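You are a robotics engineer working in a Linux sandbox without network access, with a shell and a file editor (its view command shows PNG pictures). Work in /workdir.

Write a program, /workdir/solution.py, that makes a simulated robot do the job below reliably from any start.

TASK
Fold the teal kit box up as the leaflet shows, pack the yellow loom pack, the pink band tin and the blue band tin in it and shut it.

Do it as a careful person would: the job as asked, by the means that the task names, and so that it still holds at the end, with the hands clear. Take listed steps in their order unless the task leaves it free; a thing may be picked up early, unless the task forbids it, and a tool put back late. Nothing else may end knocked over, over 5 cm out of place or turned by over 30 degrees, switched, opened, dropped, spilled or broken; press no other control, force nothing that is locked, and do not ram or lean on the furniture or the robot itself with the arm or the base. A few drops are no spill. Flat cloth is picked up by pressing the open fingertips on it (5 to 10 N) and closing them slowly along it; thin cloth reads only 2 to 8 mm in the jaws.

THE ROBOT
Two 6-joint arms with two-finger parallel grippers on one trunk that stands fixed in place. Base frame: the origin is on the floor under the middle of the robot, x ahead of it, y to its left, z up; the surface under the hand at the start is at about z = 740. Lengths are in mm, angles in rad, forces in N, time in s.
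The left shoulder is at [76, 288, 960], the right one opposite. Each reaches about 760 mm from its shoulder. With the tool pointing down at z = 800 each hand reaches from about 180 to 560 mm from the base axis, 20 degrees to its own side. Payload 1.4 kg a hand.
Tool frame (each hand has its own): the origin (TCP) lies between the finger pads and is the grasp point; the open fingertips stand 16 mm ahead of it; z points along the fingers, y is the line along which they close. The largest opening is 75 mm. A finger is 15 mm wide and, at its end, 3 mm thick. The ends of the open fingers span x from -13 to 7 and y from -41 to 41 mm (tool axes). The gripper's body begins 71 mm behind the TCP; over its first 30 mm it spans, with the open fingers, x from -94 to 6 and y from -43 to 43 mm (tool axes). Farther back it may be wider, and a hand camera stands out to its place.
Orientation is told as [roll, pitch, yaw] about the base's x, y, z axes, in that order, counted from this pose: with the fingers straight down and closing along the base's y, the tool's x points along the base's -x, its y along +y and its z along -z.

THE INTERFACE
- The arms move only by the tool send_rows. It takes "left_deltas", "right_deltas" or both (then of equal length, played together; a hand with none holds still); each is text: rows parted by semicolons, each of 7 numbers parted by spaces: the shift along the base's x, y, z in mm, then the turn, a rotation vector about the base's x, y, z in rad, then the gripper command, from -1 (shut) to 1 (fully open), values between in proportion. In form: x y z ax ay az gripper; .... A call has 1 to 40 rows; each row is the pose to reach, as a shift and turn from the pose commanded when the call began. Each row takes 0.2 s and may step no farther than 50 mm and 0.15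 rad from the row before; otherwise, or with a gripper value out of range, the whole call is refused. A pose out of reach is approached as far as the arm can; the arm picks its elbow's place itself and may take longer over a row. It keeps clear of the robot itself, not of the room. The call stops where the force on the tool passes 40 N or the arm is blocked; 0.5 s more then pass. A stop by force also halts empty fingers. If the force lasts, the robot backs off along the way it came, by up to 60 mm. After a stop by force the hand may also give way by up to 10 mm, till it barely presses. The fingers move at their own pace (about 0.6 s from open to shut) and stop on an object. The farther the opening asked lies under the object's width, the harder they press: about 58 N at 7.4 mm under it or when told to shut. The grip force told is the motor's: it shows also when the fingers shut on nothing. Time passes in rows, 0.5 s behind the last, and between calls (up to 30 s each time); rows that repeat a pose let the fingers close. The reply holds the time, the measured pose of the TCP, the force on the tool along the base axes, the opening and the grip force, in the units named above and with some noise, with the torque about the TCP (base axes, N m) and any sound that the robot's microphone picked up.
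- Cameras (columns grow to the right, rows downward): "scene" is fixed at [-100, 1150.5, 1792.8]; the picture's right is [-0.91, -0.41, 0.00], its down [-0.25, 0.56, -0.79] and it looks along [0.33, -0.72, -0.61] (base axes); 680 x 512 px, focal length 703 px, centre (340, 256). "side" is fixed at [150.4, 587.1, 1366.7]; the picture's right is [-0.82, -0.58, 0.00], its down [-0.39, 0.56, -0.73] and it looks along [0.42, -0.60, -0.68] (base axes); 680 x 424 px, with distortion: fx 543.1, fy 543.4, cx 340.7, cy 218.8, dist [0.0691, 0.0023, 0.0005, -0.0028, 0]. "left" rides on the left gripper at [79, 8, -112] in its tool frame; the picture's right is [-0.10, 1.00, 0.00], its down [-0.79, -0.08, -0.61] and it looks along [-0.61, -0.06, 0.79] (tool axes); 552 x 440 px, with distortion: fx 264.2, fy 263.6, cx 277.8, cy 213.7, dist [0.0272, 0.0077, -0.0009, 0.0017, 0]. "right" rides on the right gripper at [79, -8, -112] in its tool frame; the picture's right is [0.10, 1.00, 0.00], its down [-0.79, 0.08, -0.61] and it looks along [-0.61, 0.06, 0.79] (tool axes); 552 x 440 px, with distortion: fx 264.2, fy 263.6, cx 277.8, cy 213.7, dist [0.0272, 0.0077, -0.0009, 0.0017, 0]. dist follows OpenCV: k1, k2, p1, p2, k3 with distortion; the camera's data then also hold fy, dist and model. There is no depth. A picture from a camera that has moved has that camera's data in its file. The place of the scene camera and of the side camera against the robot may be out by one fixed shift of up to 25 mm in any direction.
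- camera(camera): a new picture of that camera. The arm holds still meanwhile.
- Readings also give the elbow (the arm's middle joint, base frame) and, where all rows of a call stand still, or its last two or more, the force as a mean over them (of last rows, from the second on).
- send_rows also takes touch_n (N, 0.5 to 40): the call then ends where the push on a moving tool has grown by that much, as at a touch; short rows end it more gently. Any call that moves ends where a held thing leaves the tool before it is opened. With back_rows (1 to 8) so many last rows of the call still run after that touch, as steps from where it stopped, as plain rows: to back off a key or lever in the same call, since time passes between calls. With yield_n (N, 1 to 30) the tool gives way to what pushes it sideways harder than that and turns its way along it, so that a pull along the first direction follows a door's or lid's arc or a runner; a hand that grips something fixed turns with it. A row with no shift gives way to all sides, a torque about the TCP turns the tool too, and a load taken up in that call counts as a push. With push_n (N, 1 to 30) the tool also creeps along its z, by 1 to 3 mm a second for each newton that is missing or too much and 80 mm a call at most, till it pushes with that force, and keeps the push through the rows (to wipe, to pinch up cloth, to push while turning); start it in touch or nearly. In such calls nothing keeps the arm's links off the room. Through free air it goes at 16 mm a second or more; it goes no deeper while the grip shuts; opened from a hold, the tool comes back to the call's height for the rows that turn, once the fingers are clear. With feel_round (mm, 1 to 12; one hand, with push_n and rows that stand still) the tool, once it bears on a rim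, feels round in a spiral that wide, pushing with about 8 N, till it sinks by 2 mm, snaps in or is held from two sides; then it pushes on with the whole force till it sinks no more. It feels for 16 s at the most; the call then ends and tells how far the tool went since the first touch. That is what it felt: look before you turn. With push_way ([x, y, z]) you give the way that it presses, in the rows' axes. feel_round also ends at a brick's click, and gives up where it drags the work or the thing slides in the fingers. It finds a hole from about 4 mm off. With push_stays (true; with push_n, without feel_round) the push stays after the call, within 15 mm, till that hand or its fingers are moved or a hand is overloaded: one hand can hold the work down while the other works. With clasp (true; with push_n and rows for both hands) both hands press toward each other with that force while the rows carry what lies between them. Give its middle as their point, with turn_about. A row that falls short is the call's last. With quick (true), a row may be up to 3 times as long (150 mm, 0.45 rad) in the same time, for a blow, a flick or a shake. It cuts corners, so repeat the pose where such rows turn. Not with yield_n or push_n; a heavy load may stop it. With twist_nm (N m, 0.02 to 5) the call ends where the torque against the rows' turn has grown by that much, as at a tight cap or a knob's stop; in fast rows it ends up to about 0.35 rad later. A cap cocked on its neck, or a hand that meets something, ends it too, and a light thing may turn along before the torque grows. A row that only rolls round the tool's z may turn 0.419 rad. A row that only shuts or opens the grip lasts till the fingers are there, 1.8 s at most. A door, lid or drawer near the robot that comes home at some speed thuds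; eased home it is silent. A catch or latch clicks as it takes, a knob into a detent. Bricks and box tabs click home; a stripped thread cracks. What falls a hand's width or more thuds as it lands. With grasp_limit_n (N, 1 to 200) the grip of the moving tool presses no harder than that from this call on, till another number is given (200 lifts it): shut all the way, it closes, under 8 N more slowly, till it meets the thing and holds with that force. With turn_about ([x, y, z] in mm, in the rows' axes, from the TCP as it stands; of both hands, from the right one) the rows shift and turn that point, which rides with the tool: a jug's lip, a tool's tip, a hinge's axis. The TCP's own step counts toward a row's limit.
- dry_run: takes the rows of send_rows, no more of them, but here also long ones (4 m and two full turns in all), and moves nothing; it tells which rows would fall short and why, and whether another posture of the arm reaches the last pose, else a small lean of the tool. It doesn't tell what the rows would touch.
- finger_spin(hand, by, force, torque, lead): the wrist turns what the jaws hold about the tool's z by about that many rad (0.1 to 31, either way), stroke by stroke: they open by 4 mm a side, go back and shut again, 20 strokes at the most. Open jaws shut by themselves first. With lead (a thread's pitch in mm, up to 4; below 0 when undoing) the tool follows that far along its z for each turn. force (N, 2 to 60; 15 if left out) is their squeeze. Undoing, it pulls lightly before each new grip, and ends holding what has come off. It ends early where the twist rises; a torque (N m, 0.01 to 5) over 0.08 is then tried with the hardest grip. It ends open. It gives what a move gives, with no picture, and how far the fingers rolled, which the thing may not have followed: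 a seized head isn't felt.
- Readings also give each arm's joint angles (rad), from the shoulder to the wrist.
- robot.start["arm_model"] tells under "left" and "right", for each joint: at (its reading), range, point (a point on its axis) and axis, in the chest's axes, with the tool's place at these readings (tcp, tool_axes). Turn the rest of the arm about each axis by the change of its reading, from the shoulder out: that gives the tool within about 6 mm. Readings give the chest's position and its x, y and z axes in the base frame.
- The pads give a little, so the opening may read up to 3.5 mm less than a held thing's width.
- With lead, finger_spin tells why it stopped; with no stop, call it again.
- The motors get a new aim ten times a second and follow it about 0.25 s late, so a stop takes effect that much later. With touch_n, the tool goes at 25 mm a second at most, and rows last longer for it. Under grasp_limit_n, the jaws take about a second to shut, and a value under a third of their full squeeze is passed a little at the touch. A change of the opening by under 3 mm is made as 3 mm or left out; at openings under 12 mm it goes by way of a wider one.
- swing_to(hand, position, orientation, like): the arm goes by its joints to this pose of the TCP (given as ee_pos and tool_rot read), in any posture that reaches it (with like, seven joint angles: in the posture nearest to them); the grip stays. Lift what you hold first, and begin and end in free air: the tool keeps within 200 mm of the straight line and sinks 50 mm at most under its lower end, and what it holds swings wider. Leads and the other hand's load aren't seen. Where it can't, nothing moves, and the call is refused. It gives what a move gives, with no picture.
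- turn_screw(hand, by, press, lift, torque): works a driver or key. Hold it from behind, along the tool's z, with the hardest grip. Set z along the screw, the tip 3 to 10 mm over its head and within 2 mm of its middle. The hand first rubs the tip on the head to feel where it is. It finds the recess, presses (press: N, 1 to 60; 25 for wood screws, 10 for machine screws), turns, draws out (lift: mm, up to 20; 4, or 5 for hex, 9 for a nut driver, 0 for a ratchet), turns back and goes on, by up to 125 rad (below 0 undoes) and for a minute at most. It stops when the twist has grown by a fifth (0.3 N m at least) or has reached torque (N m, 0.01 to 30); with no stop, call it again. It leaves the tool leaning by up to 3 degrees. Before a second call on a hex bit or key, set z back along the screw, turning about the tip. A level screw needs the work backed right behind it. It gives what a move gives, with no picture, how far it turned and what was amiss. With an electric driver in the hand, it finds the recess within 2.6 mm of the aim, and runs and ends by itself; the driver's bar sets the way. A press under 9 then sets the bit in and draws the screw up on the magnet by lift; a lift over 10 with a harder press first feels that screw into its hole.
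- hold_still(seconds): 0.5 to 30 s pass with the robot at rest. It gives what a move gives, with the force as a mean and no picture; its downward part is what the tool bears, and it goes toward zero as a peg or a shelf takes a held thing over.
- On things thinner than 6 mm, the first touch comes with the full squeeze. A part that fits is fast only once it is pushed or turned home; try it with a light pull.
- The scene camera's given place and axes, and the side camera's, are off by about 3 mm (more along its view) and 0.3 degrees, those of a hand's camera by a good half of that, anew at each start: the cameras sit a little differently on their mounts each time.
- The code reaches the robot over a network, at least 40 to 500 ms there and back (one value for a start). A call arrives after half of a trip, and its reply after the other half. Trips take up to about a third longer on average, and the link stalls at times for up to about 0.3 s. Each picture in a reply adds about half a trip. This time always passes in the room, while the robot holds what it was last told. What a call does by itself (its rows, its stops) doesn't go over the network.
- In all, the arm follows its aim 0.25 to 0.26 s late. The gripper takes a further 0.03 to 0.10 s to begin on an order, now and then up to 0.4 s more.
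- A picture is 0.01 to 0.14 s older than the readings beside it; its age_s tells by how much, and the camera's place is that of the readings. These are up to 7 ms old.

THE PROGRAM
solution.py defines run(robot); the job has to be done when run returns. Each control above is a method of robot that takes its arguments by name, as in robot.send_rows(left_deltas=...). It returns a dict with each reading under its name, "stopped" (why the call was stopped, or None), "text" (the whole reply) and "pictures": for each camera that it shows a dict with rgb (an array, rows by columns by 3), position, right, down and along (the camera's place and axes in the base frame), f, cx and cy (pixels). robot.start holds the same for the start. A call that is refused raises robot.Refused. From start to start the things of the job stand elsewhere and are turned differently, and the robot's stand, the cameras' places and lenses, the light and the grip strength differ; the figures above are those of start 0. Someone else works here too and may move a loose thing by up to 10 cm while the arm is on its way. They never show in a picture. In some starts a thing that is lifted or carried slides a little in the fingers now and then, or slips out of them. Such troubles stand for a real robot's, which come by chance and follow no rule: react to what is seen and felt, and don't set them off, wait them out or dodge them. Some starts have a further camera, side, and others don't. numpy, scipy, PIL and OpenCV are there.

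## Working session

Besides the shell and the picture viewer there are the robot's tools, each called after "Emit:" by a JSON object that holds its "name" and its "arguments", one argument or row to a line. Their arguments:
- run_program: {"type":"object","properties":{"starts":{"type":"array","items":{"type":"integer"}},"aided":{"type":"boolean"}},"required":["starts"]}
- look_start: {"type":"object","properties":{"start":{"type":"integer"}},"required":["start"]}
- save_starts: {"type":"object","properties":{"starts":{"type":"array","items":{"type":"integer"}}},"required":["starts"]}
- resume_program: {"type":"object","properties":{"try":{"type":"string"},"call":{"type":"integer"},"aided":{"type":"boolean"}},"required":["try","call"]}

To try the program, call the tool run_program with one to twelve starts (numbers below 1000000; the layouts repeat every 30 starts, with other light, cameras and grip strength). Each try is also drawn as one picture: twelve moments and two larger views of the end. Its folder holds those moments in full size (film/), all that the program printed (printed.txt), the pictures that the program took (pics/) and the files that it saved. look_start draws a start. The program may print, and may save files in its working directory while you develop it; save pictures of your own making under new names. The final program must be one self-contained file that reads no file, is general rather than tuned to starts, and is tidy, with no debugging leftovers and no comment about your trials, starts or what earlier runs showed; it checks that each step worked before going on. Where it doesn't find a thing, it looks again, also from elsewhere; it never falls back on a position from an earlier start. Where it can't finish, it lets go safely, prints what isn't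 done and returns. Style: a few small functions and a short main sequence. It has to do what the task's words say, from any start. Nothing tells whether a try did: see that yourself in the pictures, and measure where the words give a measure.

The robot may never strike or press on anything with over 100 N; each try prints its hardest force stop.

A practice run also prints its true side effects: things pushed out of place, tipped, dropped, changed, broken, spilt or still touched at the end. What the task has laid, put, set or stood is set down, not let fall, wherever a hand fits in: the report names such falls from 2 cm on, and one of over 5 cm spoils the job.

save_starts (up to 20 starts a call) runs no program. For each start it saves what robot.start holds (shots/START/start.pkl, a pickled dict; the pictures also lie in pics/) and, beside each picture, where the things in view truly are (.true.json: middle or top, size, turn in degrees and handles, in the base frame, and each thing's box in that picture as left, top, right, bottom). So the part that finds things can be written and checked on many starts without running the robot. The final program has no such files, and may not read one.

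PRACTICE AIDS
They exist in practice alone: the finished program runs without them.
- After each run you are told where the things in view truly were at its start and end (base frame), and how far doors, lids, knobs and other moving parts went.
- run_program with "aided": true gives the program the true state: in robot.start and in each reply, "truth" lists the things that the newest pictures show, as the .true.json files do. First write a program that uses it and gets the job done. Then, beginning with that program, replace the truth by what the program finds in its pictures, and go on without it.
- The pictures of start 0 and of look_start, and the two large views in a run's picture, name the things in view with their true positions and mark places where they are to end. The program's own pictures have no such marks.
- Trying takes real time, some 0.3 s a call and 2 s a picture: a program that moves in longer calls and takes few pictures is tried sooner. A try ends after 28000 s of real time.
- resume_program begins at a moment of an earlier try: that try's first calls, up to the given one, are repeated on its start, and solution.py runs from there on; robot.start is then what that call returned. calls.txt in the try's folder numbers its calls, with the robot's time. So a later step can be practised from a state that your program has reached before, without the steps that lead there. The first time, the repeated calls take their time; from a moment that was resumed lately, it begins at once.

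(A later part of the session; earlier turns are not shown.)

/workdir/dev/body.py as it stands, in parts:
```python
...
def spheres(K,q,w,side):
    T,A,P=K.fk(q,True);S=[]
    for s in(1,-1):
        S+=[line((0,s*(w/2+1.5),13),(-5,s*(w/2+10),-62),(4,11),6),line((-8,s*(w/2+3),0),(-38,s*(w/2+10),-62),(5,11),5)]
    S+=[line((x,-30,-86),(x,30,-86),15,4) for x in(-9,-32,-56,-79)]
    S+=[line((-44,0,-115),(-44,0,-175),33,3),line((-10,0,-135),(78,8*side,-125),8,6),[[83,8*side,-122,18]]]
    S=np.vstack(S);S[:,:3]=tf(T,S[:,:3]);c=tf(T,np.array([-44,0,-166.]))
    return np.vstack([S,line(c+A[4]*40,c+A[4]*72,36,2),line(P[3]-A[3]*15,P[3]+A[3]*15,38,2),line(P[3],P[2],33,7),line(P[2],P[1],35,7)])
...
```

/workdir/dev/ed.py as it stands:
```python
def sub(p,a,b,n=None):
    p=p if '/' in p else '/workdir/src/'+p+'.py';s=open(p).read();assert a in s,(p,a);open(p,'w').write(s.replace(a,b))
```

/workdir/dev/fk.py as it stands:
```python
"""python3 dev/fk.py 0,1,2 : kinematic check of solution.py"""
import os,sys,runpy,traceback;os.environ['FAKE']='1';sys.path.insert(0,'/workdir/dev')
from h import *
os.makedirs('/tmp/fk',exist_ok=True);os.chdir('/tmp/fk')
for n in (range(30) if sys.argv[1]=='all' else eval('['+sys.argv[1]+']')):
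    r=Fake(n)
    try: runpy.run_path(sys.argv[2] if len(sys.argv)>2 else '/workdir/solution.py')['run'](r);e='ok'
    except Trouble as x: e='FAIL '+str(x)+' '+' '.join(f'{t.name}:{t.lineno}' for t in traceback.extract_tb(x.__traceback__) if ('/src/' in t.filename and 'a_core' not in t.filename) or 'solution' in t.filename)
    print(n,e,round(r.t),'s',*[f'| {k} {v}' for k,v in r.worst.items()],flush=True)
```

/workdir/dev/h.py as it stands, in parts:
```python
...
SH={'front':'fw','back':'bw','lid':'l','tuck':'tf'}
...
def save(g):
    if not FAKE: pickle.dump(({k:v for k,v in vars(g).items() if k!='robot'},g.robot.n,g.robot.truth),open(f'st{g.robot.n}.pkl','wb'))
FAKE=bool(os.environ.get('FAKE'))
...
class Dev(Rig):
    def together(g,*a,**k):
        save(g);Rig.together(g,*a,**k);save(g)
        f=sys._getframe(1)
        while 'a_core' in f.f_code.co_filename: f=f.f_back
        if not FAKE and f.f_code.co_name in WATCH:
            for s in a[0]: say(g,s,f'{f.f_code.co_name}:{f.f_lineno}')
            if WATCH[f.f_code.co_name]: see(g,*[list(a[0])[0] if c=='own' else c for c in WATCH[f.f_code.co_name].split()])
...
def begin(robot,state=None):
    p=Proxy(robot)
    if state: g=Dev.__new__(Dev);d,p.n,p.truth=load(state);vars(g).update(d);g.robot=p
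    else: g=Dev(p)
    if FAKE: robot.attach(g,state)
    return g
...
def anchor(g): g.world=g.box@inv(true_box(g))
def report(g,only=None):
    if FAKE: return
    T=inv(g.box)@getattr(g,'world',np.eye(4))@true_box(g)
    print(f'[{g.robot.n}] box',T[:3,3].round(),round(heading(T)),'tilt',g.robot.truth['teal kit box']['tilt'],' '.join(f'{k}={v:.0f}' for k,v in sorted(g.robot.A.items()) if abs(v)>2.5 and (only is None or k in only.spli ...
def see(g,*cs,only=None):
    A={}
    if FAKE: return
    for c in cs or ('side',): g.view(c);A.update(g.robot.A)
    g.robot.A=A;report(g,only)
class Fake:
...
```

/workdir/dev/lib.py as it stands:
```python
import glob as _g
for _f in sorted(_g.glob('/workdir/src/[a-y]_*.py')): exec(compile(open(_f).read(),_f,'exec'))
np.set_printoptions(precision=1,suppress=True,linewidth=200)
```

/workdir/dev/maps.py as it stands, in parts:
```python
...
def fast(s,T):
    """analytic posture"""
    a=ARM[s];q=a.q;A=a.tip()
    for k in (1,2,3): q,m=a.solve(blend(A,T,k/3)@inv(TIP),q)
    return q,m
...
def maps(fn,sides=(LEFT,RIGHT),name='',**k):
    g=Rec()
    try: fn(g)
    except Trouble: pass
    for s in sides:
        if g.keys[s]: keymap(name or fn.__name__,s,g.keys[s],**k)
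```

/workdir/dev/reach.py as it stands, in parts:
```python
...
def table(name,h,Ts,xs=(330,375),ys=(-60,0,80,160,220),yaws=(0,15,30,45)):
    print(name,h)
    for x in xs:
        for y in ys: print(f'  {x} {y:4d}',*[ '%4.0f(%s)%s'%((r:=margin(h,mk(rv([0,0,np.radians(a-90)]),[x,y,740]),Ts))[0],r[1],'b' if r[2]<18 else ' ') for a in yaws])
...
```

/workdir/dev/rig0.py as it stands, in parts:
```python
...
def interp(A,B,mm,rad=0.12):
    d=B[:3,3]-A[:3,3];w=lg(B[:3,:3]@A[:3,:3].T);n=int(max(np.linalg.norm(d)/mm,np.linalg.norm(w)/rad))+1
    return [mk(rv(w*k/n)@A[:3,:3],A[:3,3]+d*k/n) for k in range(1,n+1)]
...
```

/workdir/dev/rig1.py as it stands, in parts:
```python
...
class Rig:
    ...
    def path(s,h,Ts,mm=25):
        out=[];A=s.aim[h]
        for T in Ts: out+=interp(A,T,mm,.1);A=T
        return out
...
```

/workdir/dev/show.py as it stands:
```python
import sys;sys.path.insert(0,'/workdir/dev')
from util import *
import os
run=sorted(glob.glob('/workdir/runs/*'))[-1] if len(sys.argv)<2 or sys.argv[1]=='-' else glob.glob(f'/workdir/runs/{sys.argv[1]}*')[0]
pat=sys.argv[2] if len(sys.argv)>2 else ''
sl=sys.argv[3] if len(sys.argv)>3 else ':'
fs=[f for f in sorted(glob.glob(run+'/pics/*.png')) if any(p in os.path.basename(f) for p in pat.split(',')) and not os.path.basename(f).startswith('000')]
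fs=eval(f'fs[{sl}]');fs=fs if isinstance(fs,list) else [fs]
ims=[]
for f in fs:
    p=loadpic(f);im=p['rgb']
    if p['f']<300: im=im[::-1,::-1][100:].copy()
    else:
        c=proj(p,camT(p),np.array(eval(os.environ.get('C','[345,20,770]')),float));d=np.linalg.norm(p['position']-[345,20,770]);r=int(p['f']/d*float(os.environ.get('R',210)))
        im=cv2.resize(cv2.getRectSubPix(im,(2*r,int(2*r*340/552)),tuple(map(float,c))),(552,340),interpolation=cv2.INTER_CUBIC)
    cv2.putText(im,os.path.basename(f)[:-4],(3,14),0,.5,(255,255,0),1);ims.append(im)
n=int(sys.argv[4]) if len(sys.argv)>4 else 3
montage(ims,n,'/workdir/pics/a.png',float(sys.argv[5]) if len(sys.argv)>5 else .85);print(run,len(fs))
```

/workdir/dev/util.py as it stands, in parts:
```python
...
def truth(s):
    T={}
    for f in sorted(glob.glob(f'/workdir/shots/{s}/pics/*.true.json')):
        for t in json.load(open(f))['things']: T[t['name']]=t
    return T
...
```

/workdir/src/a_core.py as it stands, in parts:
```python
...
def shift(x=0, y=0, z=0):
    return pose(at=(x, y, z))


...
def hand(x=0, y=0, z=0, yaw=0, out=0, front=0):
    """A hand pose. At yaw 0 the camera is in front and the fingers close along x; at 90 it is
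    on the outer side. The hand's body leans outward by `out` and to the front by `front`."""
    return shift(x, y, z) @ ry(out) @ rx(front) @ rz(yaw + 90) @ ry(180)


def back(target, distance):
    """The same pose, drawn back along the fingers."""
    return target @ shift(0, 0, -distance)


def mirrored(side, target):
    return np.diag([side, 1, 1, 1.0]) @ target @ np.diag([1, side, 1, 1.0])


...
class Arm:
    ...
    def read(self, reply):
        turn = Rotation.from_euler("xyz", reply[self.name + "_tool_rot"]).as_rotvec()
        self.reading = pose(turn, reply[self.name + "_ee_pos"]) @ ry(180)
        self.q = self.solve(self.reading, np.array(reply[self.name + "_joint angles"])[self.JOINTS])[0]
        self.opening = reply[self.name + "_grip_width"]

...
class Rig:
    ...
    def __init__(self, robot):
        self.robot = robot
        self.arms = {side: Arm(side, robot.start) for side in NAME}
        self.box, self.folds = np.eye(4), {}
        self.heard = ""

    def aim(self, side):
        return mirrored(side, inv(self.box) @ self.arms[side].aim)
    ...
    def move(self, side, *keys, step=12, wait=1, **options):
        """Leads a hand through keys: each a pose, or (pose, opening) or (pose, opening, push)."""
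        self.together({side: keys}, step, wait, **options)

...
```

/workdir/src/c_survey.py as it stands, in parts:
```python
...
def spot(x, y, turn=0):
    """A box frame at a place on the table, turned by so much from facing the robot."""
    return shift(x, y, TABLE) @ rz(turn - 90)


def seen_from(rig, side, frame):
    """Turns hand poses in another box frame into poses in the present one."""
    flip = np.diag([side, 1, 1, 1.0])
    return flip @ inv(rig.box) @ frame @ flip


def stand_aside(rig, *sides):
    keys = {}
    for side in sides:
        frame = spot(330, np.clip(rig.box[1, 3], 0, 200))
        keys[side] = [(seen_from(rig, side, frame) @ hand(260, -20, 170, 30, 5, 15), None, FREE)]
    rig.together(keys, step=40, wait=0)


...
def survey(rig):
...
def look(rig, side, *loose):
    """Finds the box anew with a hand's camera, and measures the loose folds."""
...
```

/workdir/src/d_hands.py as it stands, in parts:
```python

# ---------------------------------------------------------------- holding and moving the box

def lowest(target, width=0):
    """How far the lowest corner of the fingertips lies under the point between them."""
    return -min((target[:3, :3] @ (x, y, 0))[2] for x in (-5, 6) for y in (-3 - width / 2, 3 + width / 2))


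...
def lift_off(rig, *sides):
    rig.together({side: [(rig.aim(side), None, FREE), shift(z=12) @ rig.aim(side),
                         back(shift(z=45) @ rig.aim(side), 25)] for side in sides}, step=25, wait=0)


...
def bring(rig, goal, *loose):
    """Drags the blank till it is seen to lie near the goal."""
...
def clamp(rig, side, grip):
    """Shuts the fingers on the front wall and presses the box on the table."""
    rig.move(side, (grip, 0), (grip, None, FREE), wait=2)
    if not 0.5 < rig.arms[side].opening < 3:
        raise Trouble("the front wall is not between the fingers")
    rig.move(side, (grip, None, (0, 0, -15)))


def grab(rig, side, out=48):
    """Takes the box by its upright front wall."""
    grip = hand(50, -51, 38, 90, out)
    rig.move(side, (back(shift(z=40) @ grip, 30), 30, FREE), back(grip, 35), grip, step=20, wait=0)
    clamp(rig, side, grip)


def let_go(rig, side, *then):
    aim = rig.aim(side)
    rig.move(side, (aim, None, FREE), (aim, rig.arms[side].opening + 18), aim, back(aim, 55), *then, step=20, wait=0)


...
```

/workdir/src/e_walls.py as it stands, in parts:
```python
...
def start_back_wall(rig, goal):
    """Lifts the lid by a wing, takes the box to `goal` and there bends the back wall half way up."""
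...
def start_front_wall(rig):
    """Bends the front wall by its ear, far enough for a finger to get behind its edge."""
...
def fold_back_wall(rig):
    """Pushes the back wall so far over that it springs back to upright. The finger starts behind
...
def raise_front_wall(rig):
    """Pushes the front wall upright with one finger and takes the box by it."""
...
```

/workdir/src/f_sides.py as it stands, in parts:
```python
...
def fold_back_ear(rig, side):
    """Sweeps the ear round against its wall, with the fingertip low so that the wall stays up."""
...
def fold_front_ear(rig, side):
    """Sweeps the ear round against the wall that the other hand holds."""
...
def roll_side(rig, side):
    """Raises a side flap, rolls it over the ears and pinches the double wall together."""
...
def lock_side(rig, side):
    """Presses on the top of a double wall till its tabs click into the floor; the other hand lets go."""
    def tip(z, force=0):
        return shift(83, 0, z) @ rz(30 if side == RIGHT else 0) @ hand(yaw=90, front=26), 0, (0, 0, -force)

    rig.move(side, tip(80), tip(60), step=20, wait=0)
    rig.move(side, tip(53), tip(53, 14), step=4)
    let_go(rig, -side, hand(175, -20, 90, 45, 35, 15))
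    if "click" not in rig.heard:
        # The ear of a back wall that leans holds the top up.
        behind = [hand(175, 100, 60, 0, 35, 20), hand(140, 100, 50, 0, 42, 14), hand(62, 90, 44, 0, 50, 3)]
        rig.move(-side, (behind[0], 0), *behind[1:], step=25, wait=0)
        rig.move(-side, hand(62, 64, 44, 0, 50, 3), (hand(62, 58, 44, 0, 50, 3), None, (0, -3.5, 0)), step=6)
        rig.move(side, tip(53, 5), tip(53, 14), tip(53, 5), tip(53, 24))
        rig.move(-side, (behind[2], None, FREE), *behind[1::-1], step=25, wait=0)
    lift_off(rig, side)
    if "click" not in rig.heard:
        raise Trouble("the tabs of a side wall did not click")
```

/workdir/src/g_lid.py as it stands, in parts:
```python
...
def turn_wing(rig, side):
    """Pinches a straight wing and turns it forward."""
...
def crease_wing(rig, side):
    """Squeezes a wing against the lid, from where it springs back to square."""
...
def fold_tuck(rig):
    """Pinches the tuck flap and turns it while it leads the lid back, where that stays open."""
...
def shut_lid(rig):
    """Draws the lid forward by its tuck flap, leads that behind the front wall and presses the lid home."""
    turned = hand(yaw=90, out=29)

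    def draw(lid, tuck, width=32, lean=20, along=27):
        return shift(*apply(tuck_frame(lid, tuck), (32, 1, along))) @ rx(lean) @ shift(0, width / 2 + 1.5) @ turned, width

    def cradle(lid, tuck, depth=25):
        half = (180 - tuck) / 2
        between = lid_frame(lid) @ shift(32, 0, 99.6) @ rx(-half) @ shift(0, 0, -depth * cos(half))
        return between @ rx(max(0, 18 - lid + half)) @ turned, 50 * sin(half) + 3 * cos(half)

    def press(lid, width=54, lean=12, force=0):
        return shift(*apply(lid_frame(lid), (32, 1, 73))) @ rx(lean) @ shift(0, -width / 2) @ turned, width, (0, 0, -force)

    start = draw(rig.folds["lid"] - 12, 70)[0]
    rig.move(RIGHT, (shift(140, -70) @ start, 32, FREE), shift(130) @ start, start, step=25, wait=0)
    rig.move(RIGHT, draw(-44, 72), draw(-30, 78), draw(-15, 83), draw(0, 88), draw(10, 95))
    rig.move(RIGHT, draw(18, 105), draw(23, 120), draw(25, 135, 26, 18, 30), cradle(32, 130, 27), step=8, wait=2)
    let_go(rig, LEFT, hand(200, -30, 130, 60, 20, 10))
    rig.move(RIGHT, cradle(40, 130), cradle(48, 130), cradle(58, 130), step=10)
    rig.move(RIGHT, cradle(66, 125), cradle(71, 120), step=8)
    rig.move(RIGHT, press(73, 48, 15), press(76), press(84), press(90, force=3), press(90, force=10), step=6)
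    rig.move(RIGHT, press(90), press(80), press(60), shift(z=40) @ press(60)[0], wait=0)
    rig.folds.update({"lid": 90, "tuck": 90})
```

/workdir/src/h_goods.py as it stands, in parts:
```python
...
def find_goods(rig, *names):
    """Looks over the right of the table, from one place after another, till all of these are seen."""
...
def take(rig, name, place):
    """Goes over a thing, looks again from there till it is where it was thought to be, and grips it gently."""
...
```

```bash
cd /workdir; head -16 runs/100_start2/printed.txt;  C=[400,80,790] R=170 python3 dev/show.py - scene,right,left -12: 3 .75
```

```text
locate 264 {'l': -41}
[397] box [ 2. -1.  0.] -1 tilt 0 bw=90 fw=89 l=-44 lwt=95 rbe=89 riw=90 rlw=95 row=89 rwt=89 tf=72
yellow loom pack 0.81 pink band tin 0.69 blue band tin 0.63 yellow loom pack 0.87 [411] put:108 r aim [345.3 115.2  57. ] at [345.6 114.1  56. ] F [0.1 0.1 0.3] w 33.1
[413] put:109 r aim [ 0.   3.  68.5] at [ 1.5  0.6 68.4] F [ 0.2  0.  -0.4] w 33.1
[415] put:110 r aim [0.  3.  4.5] at [2.3 0.4 3.8] F [-0.4  0.5 -2.2] w 33.1
[417] put:111 r aim [185.  -17.   64.5] at [185.1 -17.   63.7] F [ 0.1 -0.1  0.5] w 47.2
pink band tin 0.71 [428] put:108 r aim [320.7 -32.7  57. ] at [323.2 -33.5  56.2] F [-0.5 -0.3  0.7] w 40.9
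[430] put:109 r aim [-46.    3.   68.5] at [-45.1   1.9  69.7] F [-0.3  0.3 -0.6] w 40.9
[432] put:110 r aim [-46.    3.    4.5] at [-42.3   0.4   4.1] F [-0.6  0.4 -2.6] w 40.9
[434] put:111 r aim [185.  -17.   64.5] at [186.9 -20.   64.6] F [-0.2  0.5 -1.2] w 55.0
blue band tin 0.66 [445] put:108 r aim [331.   41.2  57. ] at [331.3  39.3  55.5] F [-0.1 -0.1  0.8] w 40.9
[447] put:109 r aim [46.   3.  68.5] at [44.5  0.3 70. ] F [-0.   0.4 -0.6] w 40.9
[449] put:110 r aim [46.   3.   4.5] at [48.3  0.   3.1] F [-0.4  0.4 -1.8] w 40.9
[451] put:111 r aim [185.  -17.   64.5] at [184.4 -16.8  64.5] F [0.1 0.2 0.1] w 55.4
yellow loom pack 0.82 [-8.1  6.4  1.5]
pink band tin 0.6 [-51.1   8.6   1.5]
/workdir/runs/100_start2 12
```

View /workdir/pics/a.png

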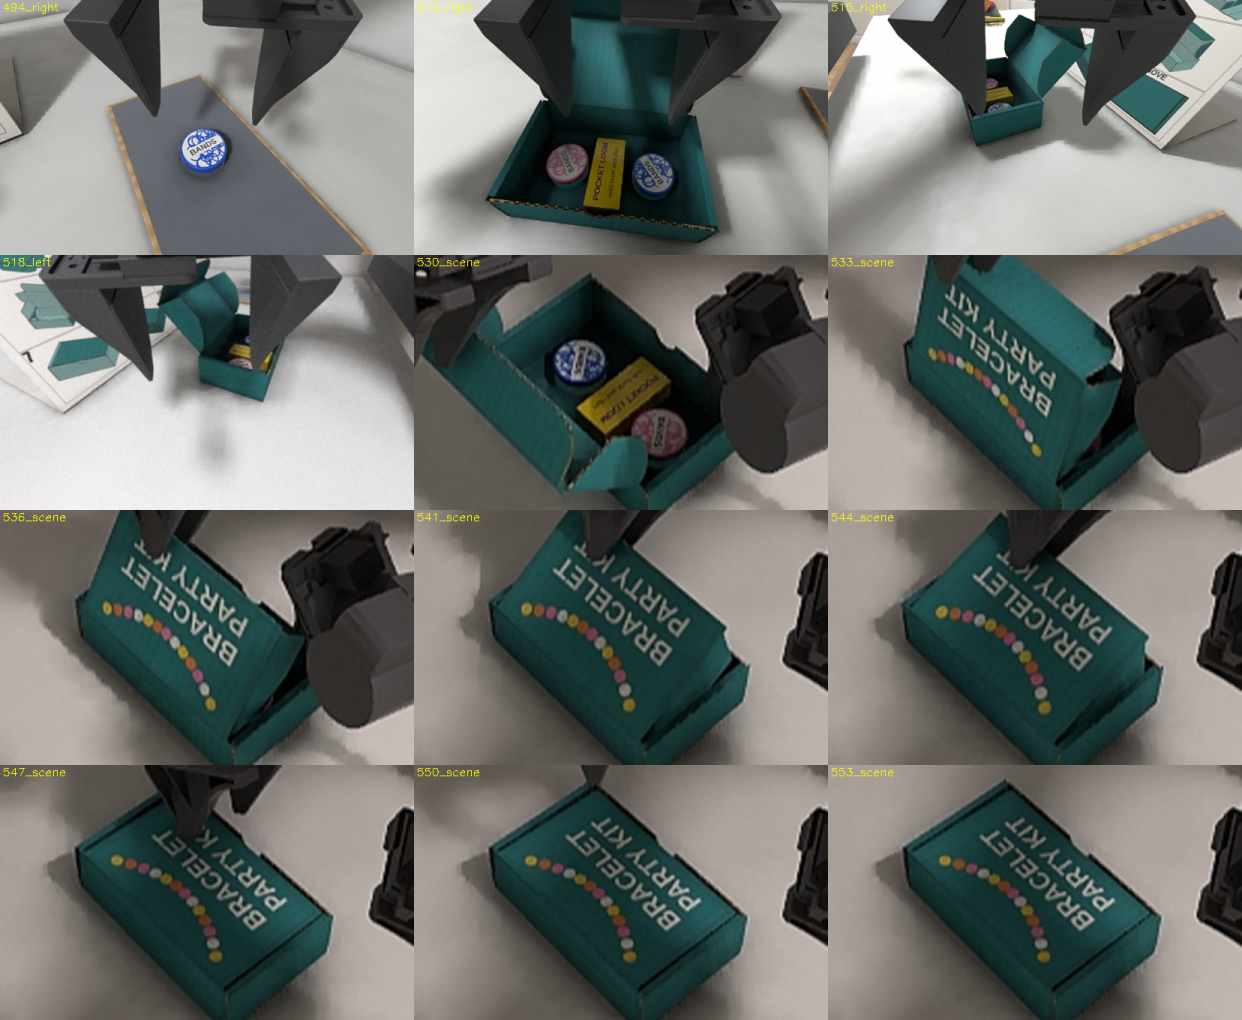

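```bash
cd /workdir; python3 - <<'E'
import sys;sys.path.insert(0,'dev')
from ed import sub
sub('a_core','''        self.heard = ""

''','''        self.holder, self.heard = None, ""

''')
sub('d_hands','''    rig.move(side, (grip, None, (0, 0, -15)))


def grab''','''    rig.move(side, (grip, None, (0, 0, -15)))
    rig.holder = side


def grab''')
p='src/d_hands.py';s=open(p).read()
a=s.index('def grab')
s=s[:a]+'''def let_go(rig):
    side, rig.holder = rig.holder, None
    if side:
        aim = rig.aim(side)
        rig.move(side, (aim, None, FREE), (aim, rig.arms[side].opening + 18), aim, back(aim, 55), hand(*READY), step=20, wait=0)


def hold(rig, side, goal=None):
    """Takes the box by its upright front wall and moves it to the goal, just clear of the table."""
    if rig.holder != side:
        let_go(rig)
        look(rig, side)
        grip = hand(50, -51, 38, 90, 50)
        rig.move(side, (back(shift(z=40) @ grip, 30), 30, FREE), back(grip, 35), grip, step=20, wait=0)
        clamp(rig, side, grip)
    if goal is not None:
        grip = rig.aim(side)
        moved = seen_from(rig, side, goal) @ grip
        rig.move(side, (grip, None, FREE), shift(z=3) @ grip, shift(z=3) @ moved, moved, (moved, None, (0, 0, -15)), wait=2)
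        rig.box = goal
'''
s=s.replace('''moving the box

''','''moving the box

READY = (190, -25, 110, 50, 25, 12)


''',1)
open(p,'w').write(s)
sub('g_lid','let_go(rig, LEFT, hand(200, -30, 130, 60, 20, 10))','let_go(rig)')
sub('f_sides','''    let_go(rig, -side, hand(175, -20, 90, 45, 35, 15))
''','''    if "click" not in rig.heard:
        let_go(rig)
''')
sub('f_sides','''    lift_off(rig, side)
    if "click" not''','''    lift_off(rig, side)
    rig.move(side, hand(*READY), step=30, wait=0)
    if "click" not''')
E
cat > src/y_main.py <<'E'


# ---------------------------------------------------------------- the job

def raise_walls(rig, free):
    x, y = rig.box[:2, 3]
    home = np.clip(free + 272, 80, 240)
    bring(rig, spot(max(min(x - 8, 325), x - 85), np.clip(y + 20, 0, max(home, 180)), 9))
    start_back_wall(rig, spot(max(385, x - 31), home, 3 + (home - 60) * 0.04))
    start_front_wall(rig)
    fold_back_wall(rig)
    look(rig, LEFT, "front", "back")
    raise_front_wall(rig)


def make_side(rig, side):
    hold(rig, -side, None if side == RIGHT else spot(385, 140, 12))
    fold_back_ear(rig, side)
    fold_front_ear(rig, side)
    roll_side(rig, side)
    lock_side(rig, side)


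def make_lid(rig, free):
    hold(rig, RIGHT)
    crease_wing(rig, LEFT)
    stand_aside(rig, LEFT)
    y = np.clip(free + 165, 60, 120)
    hold(rig, LEFT, spot(np.interp(y, (90, 120), (375, 355)), y, 4))
    turn_wing(rig, RIGHT)
    crease_wing(rig, RIGHT)
    fold_tuck(rig)


def pack(rig):
    let_go(rig)
    look(rig, RIGHT, "lid")
    places = find_goods(rig, *GOODS)
    for name in GOODS:
        take(rig, name, places[name])
        put(rig, name)


def close(rig):
    hold(rig, LEFT, spot(398, rig.box[1, 3], 0))
    shut_lid(rig)
    stand_aside(rig, LEFT, RIGHT)
E
cat > solution.py <<'E'
import sys;sys.path.insert(0,'/workdir/dev')
from h import *
AFTER.update(bring='',start_back_wall='scene',start_front_wall='scene',fold_back_wall='scene',raise_front_wall='scene',fold_front_ear='scene',roll_side='scene',lock_side='scene',crease_wing='scene',fold_tuck='scene',shut_lid='scene')
def run(robot):
    g=begin(robot)
    survey(g)
    if not FAKE: anchor(g)
    P=find_goods(g,*GOODS);g.free=max(p[1,3] for p in P.values());stand_aside(g,RIGHT)
    raise_walls(g,g.free);make_side(g,RIGHT);make_side(g,LEFT);make_lid(g,g.free);pack(g);close(g)
E
cat >> dev/h.py <<'E'
AFTER={}
def _wrap(n):
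    f=getattr(lib,n)
    def w(g,*a,**k):
        if not FAKE and n in AFTER: print(f'[{g.robot.n}] >',n,*[x for x in a if isinstance(x,(int,str))])
        r=f(g,*a,**k)
        if not FAKE and n=='look': print('   look',a,r,{SH[x]:round(g.folds[x]) for x in a[1:]},end=' ');report(g)
        if not FAKE and AFTER.get(n): see(g,*AFTER[n].split())
        if not FAKE: save(g)
        return r
    setattr(lib,n,w);globals()[n]=w
for _n,_f in list(vars(lib).items()):
    if type(_f).__name__=='function' and _f.__code__.co_varnames[:1]==('rig',) and _n!='seen_from': _wrap(_n)
if FAKE:
    _truth={}
    def _find(v,k,support=8): t=_truth[k];return shift(*t['centre'][:2],748)@rz(t['yaw']+90)
    lib.find_thing=_find
    lib.Rig.grasp=lambda g,s,f:(g.move(s,(g.aim(s),36)),36)[1]
    _init=Fake.__init__
    def _i(s,n): _init(s,n);_truth.update(util.truth(n))
    Fake.__init__=_i
E
(python3 dev/fk.py "*range(0,15)" > /tmp/a.txt &  python3 dev/fk.py "*range(15,30)" > /tmp/b.txt; wait); cat /tmp/a.txt /tmp/b.txt
```

```text
0 ok 528 s | roll_side:56r arms24 | roll_side:56l arms13
1 ok 533 s | roll_side:56r arms24 | roll_side:56l arms13
2 ok 536 s | roll_side:56r arms24 | roll_side:56l arms13
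3 ok 533 s | roll_side:56r arms24 | roll_side:56l arms13
4 ok 529 s | roll_side:56r arms24 | roll_side:56l arms13
5 ok 529 s | roll_side:56r arms24 | roll_side:56l arms13
6 ok 533 s | roll_side:56r arms24 | roll_side:56l arms13 | take:97r beam31 | take:98r beam31
7 ok 530 s | roll_side:56r arms24 | roll_side:56l arms13
8 ok 533 s | roll_side:56r arms24 | roll_side:56l arms13
9 ok 531 s | roll_side:56r arms24 | roll_side:56l arms13
10 ok 533 s | roll_side:56r arms24 | roll_side:56l arms13
11 ok 528 s | roll_side:56r arms24 | roll_side:56l arms13
12 ok 532 s | roll_side:56r arms24 | roll_side:56l arms13
13 ok 531 s | roll_side:56r arms24 | roll_side:56l arms13
14 ok 528 s | roll_side:56r arms24 | roll_side:56l arms13
15 ok 534 s | roll_side:56r arms24 | roll_side:56l arms13
16 ok 533 s | roll_side:56r arms24 | roll_side:56l arms13
17 ok 534 s | roll_side:56r arms24 | roll_side:56l arms13
18 ok 536 s | roll_side:56r arms24 | roll_side:56l arms13 | take:97r beam30 | take:98r beam30
19 ok 535 s | roll_side:56r arms24 | roll_side:56l arms13
20 ok 535 s | roll_side:56r arms24 | roll_side:56l arms13
21 FAIL the right hand cannot reach far enough run:9 make_side:20 roll_side:55 239 s | flip:32l beam31
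22 ok 529 s | roll_side:56r arms24 | roll_side:56l arms13
23 ok 535 s | roll_side:56r arms24 | roll_side:56l arms13
24 ok 527 s | roll_side:56r arms24 | roll_side:56l arms13
25 ok 534 s | roll_side:56r arms24 | roll_side:56l arms13
26 ok 527 s | roll_side:56r arms24 | roll_side:56l arms13
27 ok 526 s | roll_side:56r arms24 | roll_side:56l arms13
28 ok 533 s | roll_side:56r arms24 | roll_side:56l arms13
29 ok 536 s | roll_side:56r arms24 | roll_side:56l arms13
```

```bash
cd /workdir; cat > /tmp/t2.py <<'E'
import sys;sys.path.insert(0,'/workdir/dev')
from maps import *
def side(s):
    def f(g):
        fold_back_ear(g,s);fold_front_ear(g,s);g.last[-s]=hand(50,-51,38,90,50)
        for a in g.arms.values(): a.opening=5.7
        roll_side(g,s);g.heard='click';lock_side(g,s)
    return f
maps(side(RIGHT),(RIGHT,),xs=(370,385,400),ys=(80,160,200,235),yaws=(-10,0,10,20),name='R')
maps(side(LEFT),(LEFT,),xs=(370,385,400),ys=(60,100,140,180),yaws=(-10,0,10,20),name='L')
for B in (spot(385,140,12),spot(385,100,5),spot(385,100,-5),spot(385,180,0)):
  for s in (LEFT,RIGHT):
    for z,out,x in ((38,50,50),(38,50,60),(33,38,50),(38,55,60)):
        q={s:fast(s,B@mirrored(s,hand(84,-4,22,0,-16,31)))[0],-s:fast(-s,B@mirrored(-s,hand(x,-51,z,90,out)))[0]}
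        a,b=(body.spheres(K[t],q[t],5,-t) for t in (s,-s));D=np.linalg.norm(a[:,None,:3]-b[None,:,:3],axis=2)-a[:,3:]-b[:,3]
        print(round(D.min()),tuple(map(int,np.unravel_index(D.argmin(),D.shape))),end='  ')
    print(B[:2,3],s)
E
python3 /tmp/t2.py; grep -n "" src/f_sides.py | sed -n 50,58p
```

```text
R right yaws (-10, 0, 10, 20)
  370   80   11(3:41 )b11    23(3:41 )       37(6:65 )       25(6:25 )    
  370  160   14(4:56 )b13    29(3:41 )       41(4:56 )       32(6:65 )    
  370  200  -99(x:55 )      -99(x:56 )       26(4:56 )       34(6:65 )    
  370  235  -99(x:55 )      -99(x:55 )      -99(x:55 )      -99(x:10 )    
  385   80   14(3:41 )b25    27(3:41 )       35(6:65 )       23(6:25 )    
  385  160   10(4:56 )b26    28(4:56 )       40(4:56 )       30(6:65 )    
  385  200  -99(x:55 )      -99(x:56 )       20(3:56 )       18(3:10 )    
  385  235  -99(x:55 )      -99(x:55 )      -99(x:55 )      -99(x:10 )    
  400   80   17(3:41 )       30(3:41 )       34(6:65 )       22(6:25 )    
  400  160  -99(x:56 )       26(4:56 )       39(4:56 )       27(3:10 )    
  400  200  -99(x:55 )      -99(x:55 )      -99(x:56 )      -99(x:10 )    
  400  235  -99(x:49 )      -99(x:55 )      -99(x:55 )      -99(x:10 )    
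L left yaws (-10, 0, 10, 20)
  370   60   25(3:11 )       20(3:11 )       11(3:45 )b30    -1(3:45 )b-12
  370  100   22(3:12 )       17(3:11 )       12(3:11 )        2(3:45 )b-4 
  370  140   20(3:12 )       16(3:11 )       11(3:11 )        5(3:11 )b2  
  370  180   12(6:21 )       15(3:12 )       10(3:11 )        6(3:11 )b2  
  385   60   28(3:11 )       23(3:11 )       15(3:45 )        3(3:45 )b-6 
  385  100   26(3:12 )       21(3:11 )       15(3:11 )        5(3:45 )b2  
  385  140   21(6:21 )       19(3:11 )       14(3:11 )        9(3:11 )b12 
  385  180   13(6:21 )       18(3:12 )       14(3:11 )        9(3:11 )b12 
  400   60   32(3:11 )       27(3:11 )       18(3:45 )        6(3:45 )b3  
  400  100   29(3:12 )       24(3:11 )       19(3:11 )        8(3:45 )b11 
  400  140   22(6:21 )       23(3:11 )       18(3:11 )       12(3:11 )b21 
  400  180   14(6:21 )       22(3:12 )       17(3:11 )       12(3:11 )b27 
34 (49, 34)  42 (49, 34)  16 (49, 34)  53 (49, 34)  [385. 140.] -1
68 (40, 35)  78 (40, 35)  44 (39, 36)  89 (40, 35)  [385. 140.] 1
37 (49, 34)  45 (49, 34)  19 (49, 34)  56 (49, 34)  [385. 100.] -1
68 (40, 35)  78 (40, 35)  44 (39, 36)  89 (40, 35)  [385. 100.] 1
53 (49, 34)  61 (49, 34)  33 (48, 34)  72 (49, 34)  [385. 100.] -1
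68 (40, 35)  78 (40, 35)  44 (39, 36)  89 (40, 35)  [385. 100.] 1
61 (48, 34)  70 (48, 34)  39 (48, 34)  81 (48, 34)  [385. 180.] -1
68 (40, 35)  78 (40, 35)  44 (39, 36)  89 (40, 35)  [385. 180.] 1
50:             step=6, wait=2)
51:    if not 4 < rig.arms[side].opening < 7.5:
52:        raise Trouble("a side wall did not roll over")
53:    rig.box = rig.box @ shift(side * (rig.tip(side)[0, 3] - 83.3))
54:    # Leaning the shut fingers inward shears the inner wall down, so that its tabs enter their slots.
55:    rig.move(side, outer(84, 22, -16, 0, -5), step=6, wait=2)
56:    rig.move(side, outer(84, 22, -16, 0), outer(76, 22, -16, 26), outer(71, 26, 0, 26), outer(71, 70, 5, 26), step=15, wait=0)
57:    rig.folds.update({("outer", side): 90, ("top", side): 90, ("inner", side): 90})
58:
```

```bash
cd /workdir; python3 - <<'E'
import sys;sys.path.insert(0,'dev')
from ed import sub
p='src/d_hands.py';s=open(p).read()
a=s.index('def hold')
s=s[:a]+'''def hold(rig, side):
    """Takes the box by its upright front wall."""
    if rig.holder != side:
        let_go(rig)
        look(rig, side)
        grip = hand(53, -51, 38, 90, 50)
        rig.move(side, (back(shift(z=40) @ grip, 30), 30, FREE), back(grip, 35), grip, step=20, wait=0)
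        clamp(rig, side, grip)


def carry(rig, goal, *helpers):
    """Moves the held box just clear of the table."""
    keys = {}
    for side in (rig.holder, *helpers):
        grip = rig.aim(side)
        moved = seen_from(rig, side, goal) @ grip
        keys[side] = [(grip, None, FREE), shift(z=3) @ grip, shift(z=3) @ moved, moved,
                      (moved, None, (0, 0, -15 * (side == rig.holder)))]
    rig.together(keys, wait=2)
    rig.box = goal
'''
open(p,'w').write(s)
sub('f_sides','''    # Leaning the shut''','''    if rig.box[1, 3] > 185:
        carry(rig, spot(385, 175, 10), side)
    # Leaning the shut''')
p='src/y_main.py';s=open(p).read()
s=s.replace('''def make_side(rig, side):
    hold(rig, -side, None if side == RIGHT else spot(385, 140, 12))
''','''def make_side(rig, side, y):
    hold(rig, -side)
    if side == LEFT:
        carry(rig, spot(390, max(y, 90), 0))
''').replace("def make_lid(rig, free)","def make_lid(rig, y)").replace('''    y = np.clip(free + 165, 60, 120)
    hold(rig, LEFT, spot(np.interp(y, (90, 120), (375, 355)), y, 4))
''','''    hold(rig, LEFT)
    carry(rig, spot(np.interp(y, (90, 120), (375, 355)), y, 4))
''').replace('''    hold(rig, LEFT, spot(398, rig.box[1, 3], 0))
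''','''    hold(rig, LEFT)
    carry(rig, spot(398, rig.box[1, 3], 0))
''')
open(p,'w').write(s)
sub('/workdir/solution.py',"make_side(g,RIGHT);make_side(g,LEFT);make_lid(g,g.free)","y=np.clip(g.free+165,60,120);make_side(g,RIGHT,y);make_side(g,LEFT,y);make_lid(g,y)")
sub('dev/h.py',"_n!='seen_from'","_n not in ('seen_from','grip_on')")
E
(python3 dev/fk.py 0,5,11,14 > /tmp/a.txt &  python3 dev/fk.py 21,26,27,3 > /tmp/b.txt; wait); cat /tmp/a.txt /tmp/b.txt
```

```text
0 ok 529 s | roll_side:58r arms24 | roll_side:58l arms25
5 ok 529 s | roll_side:58r arms24 | roll_side:58l arms25
11 ok 533 s | roll_side:58r arms24 | roll_side:58l arms25
14 ok 529 s | roll_side:58r arms24 | roll_side:58l arms25
21 ok 533 s | flip:32l beam31 | roll_side:58r arms24
26 ok 528 s | roll_side:58r arms24 | roll_side:58l arms25
27 ok 527 s | roll_side:58r arms24 | roll_side:58l arms25
3 ok 533 s | roll_side:58r arms24 | roll_side:58l arms25
```

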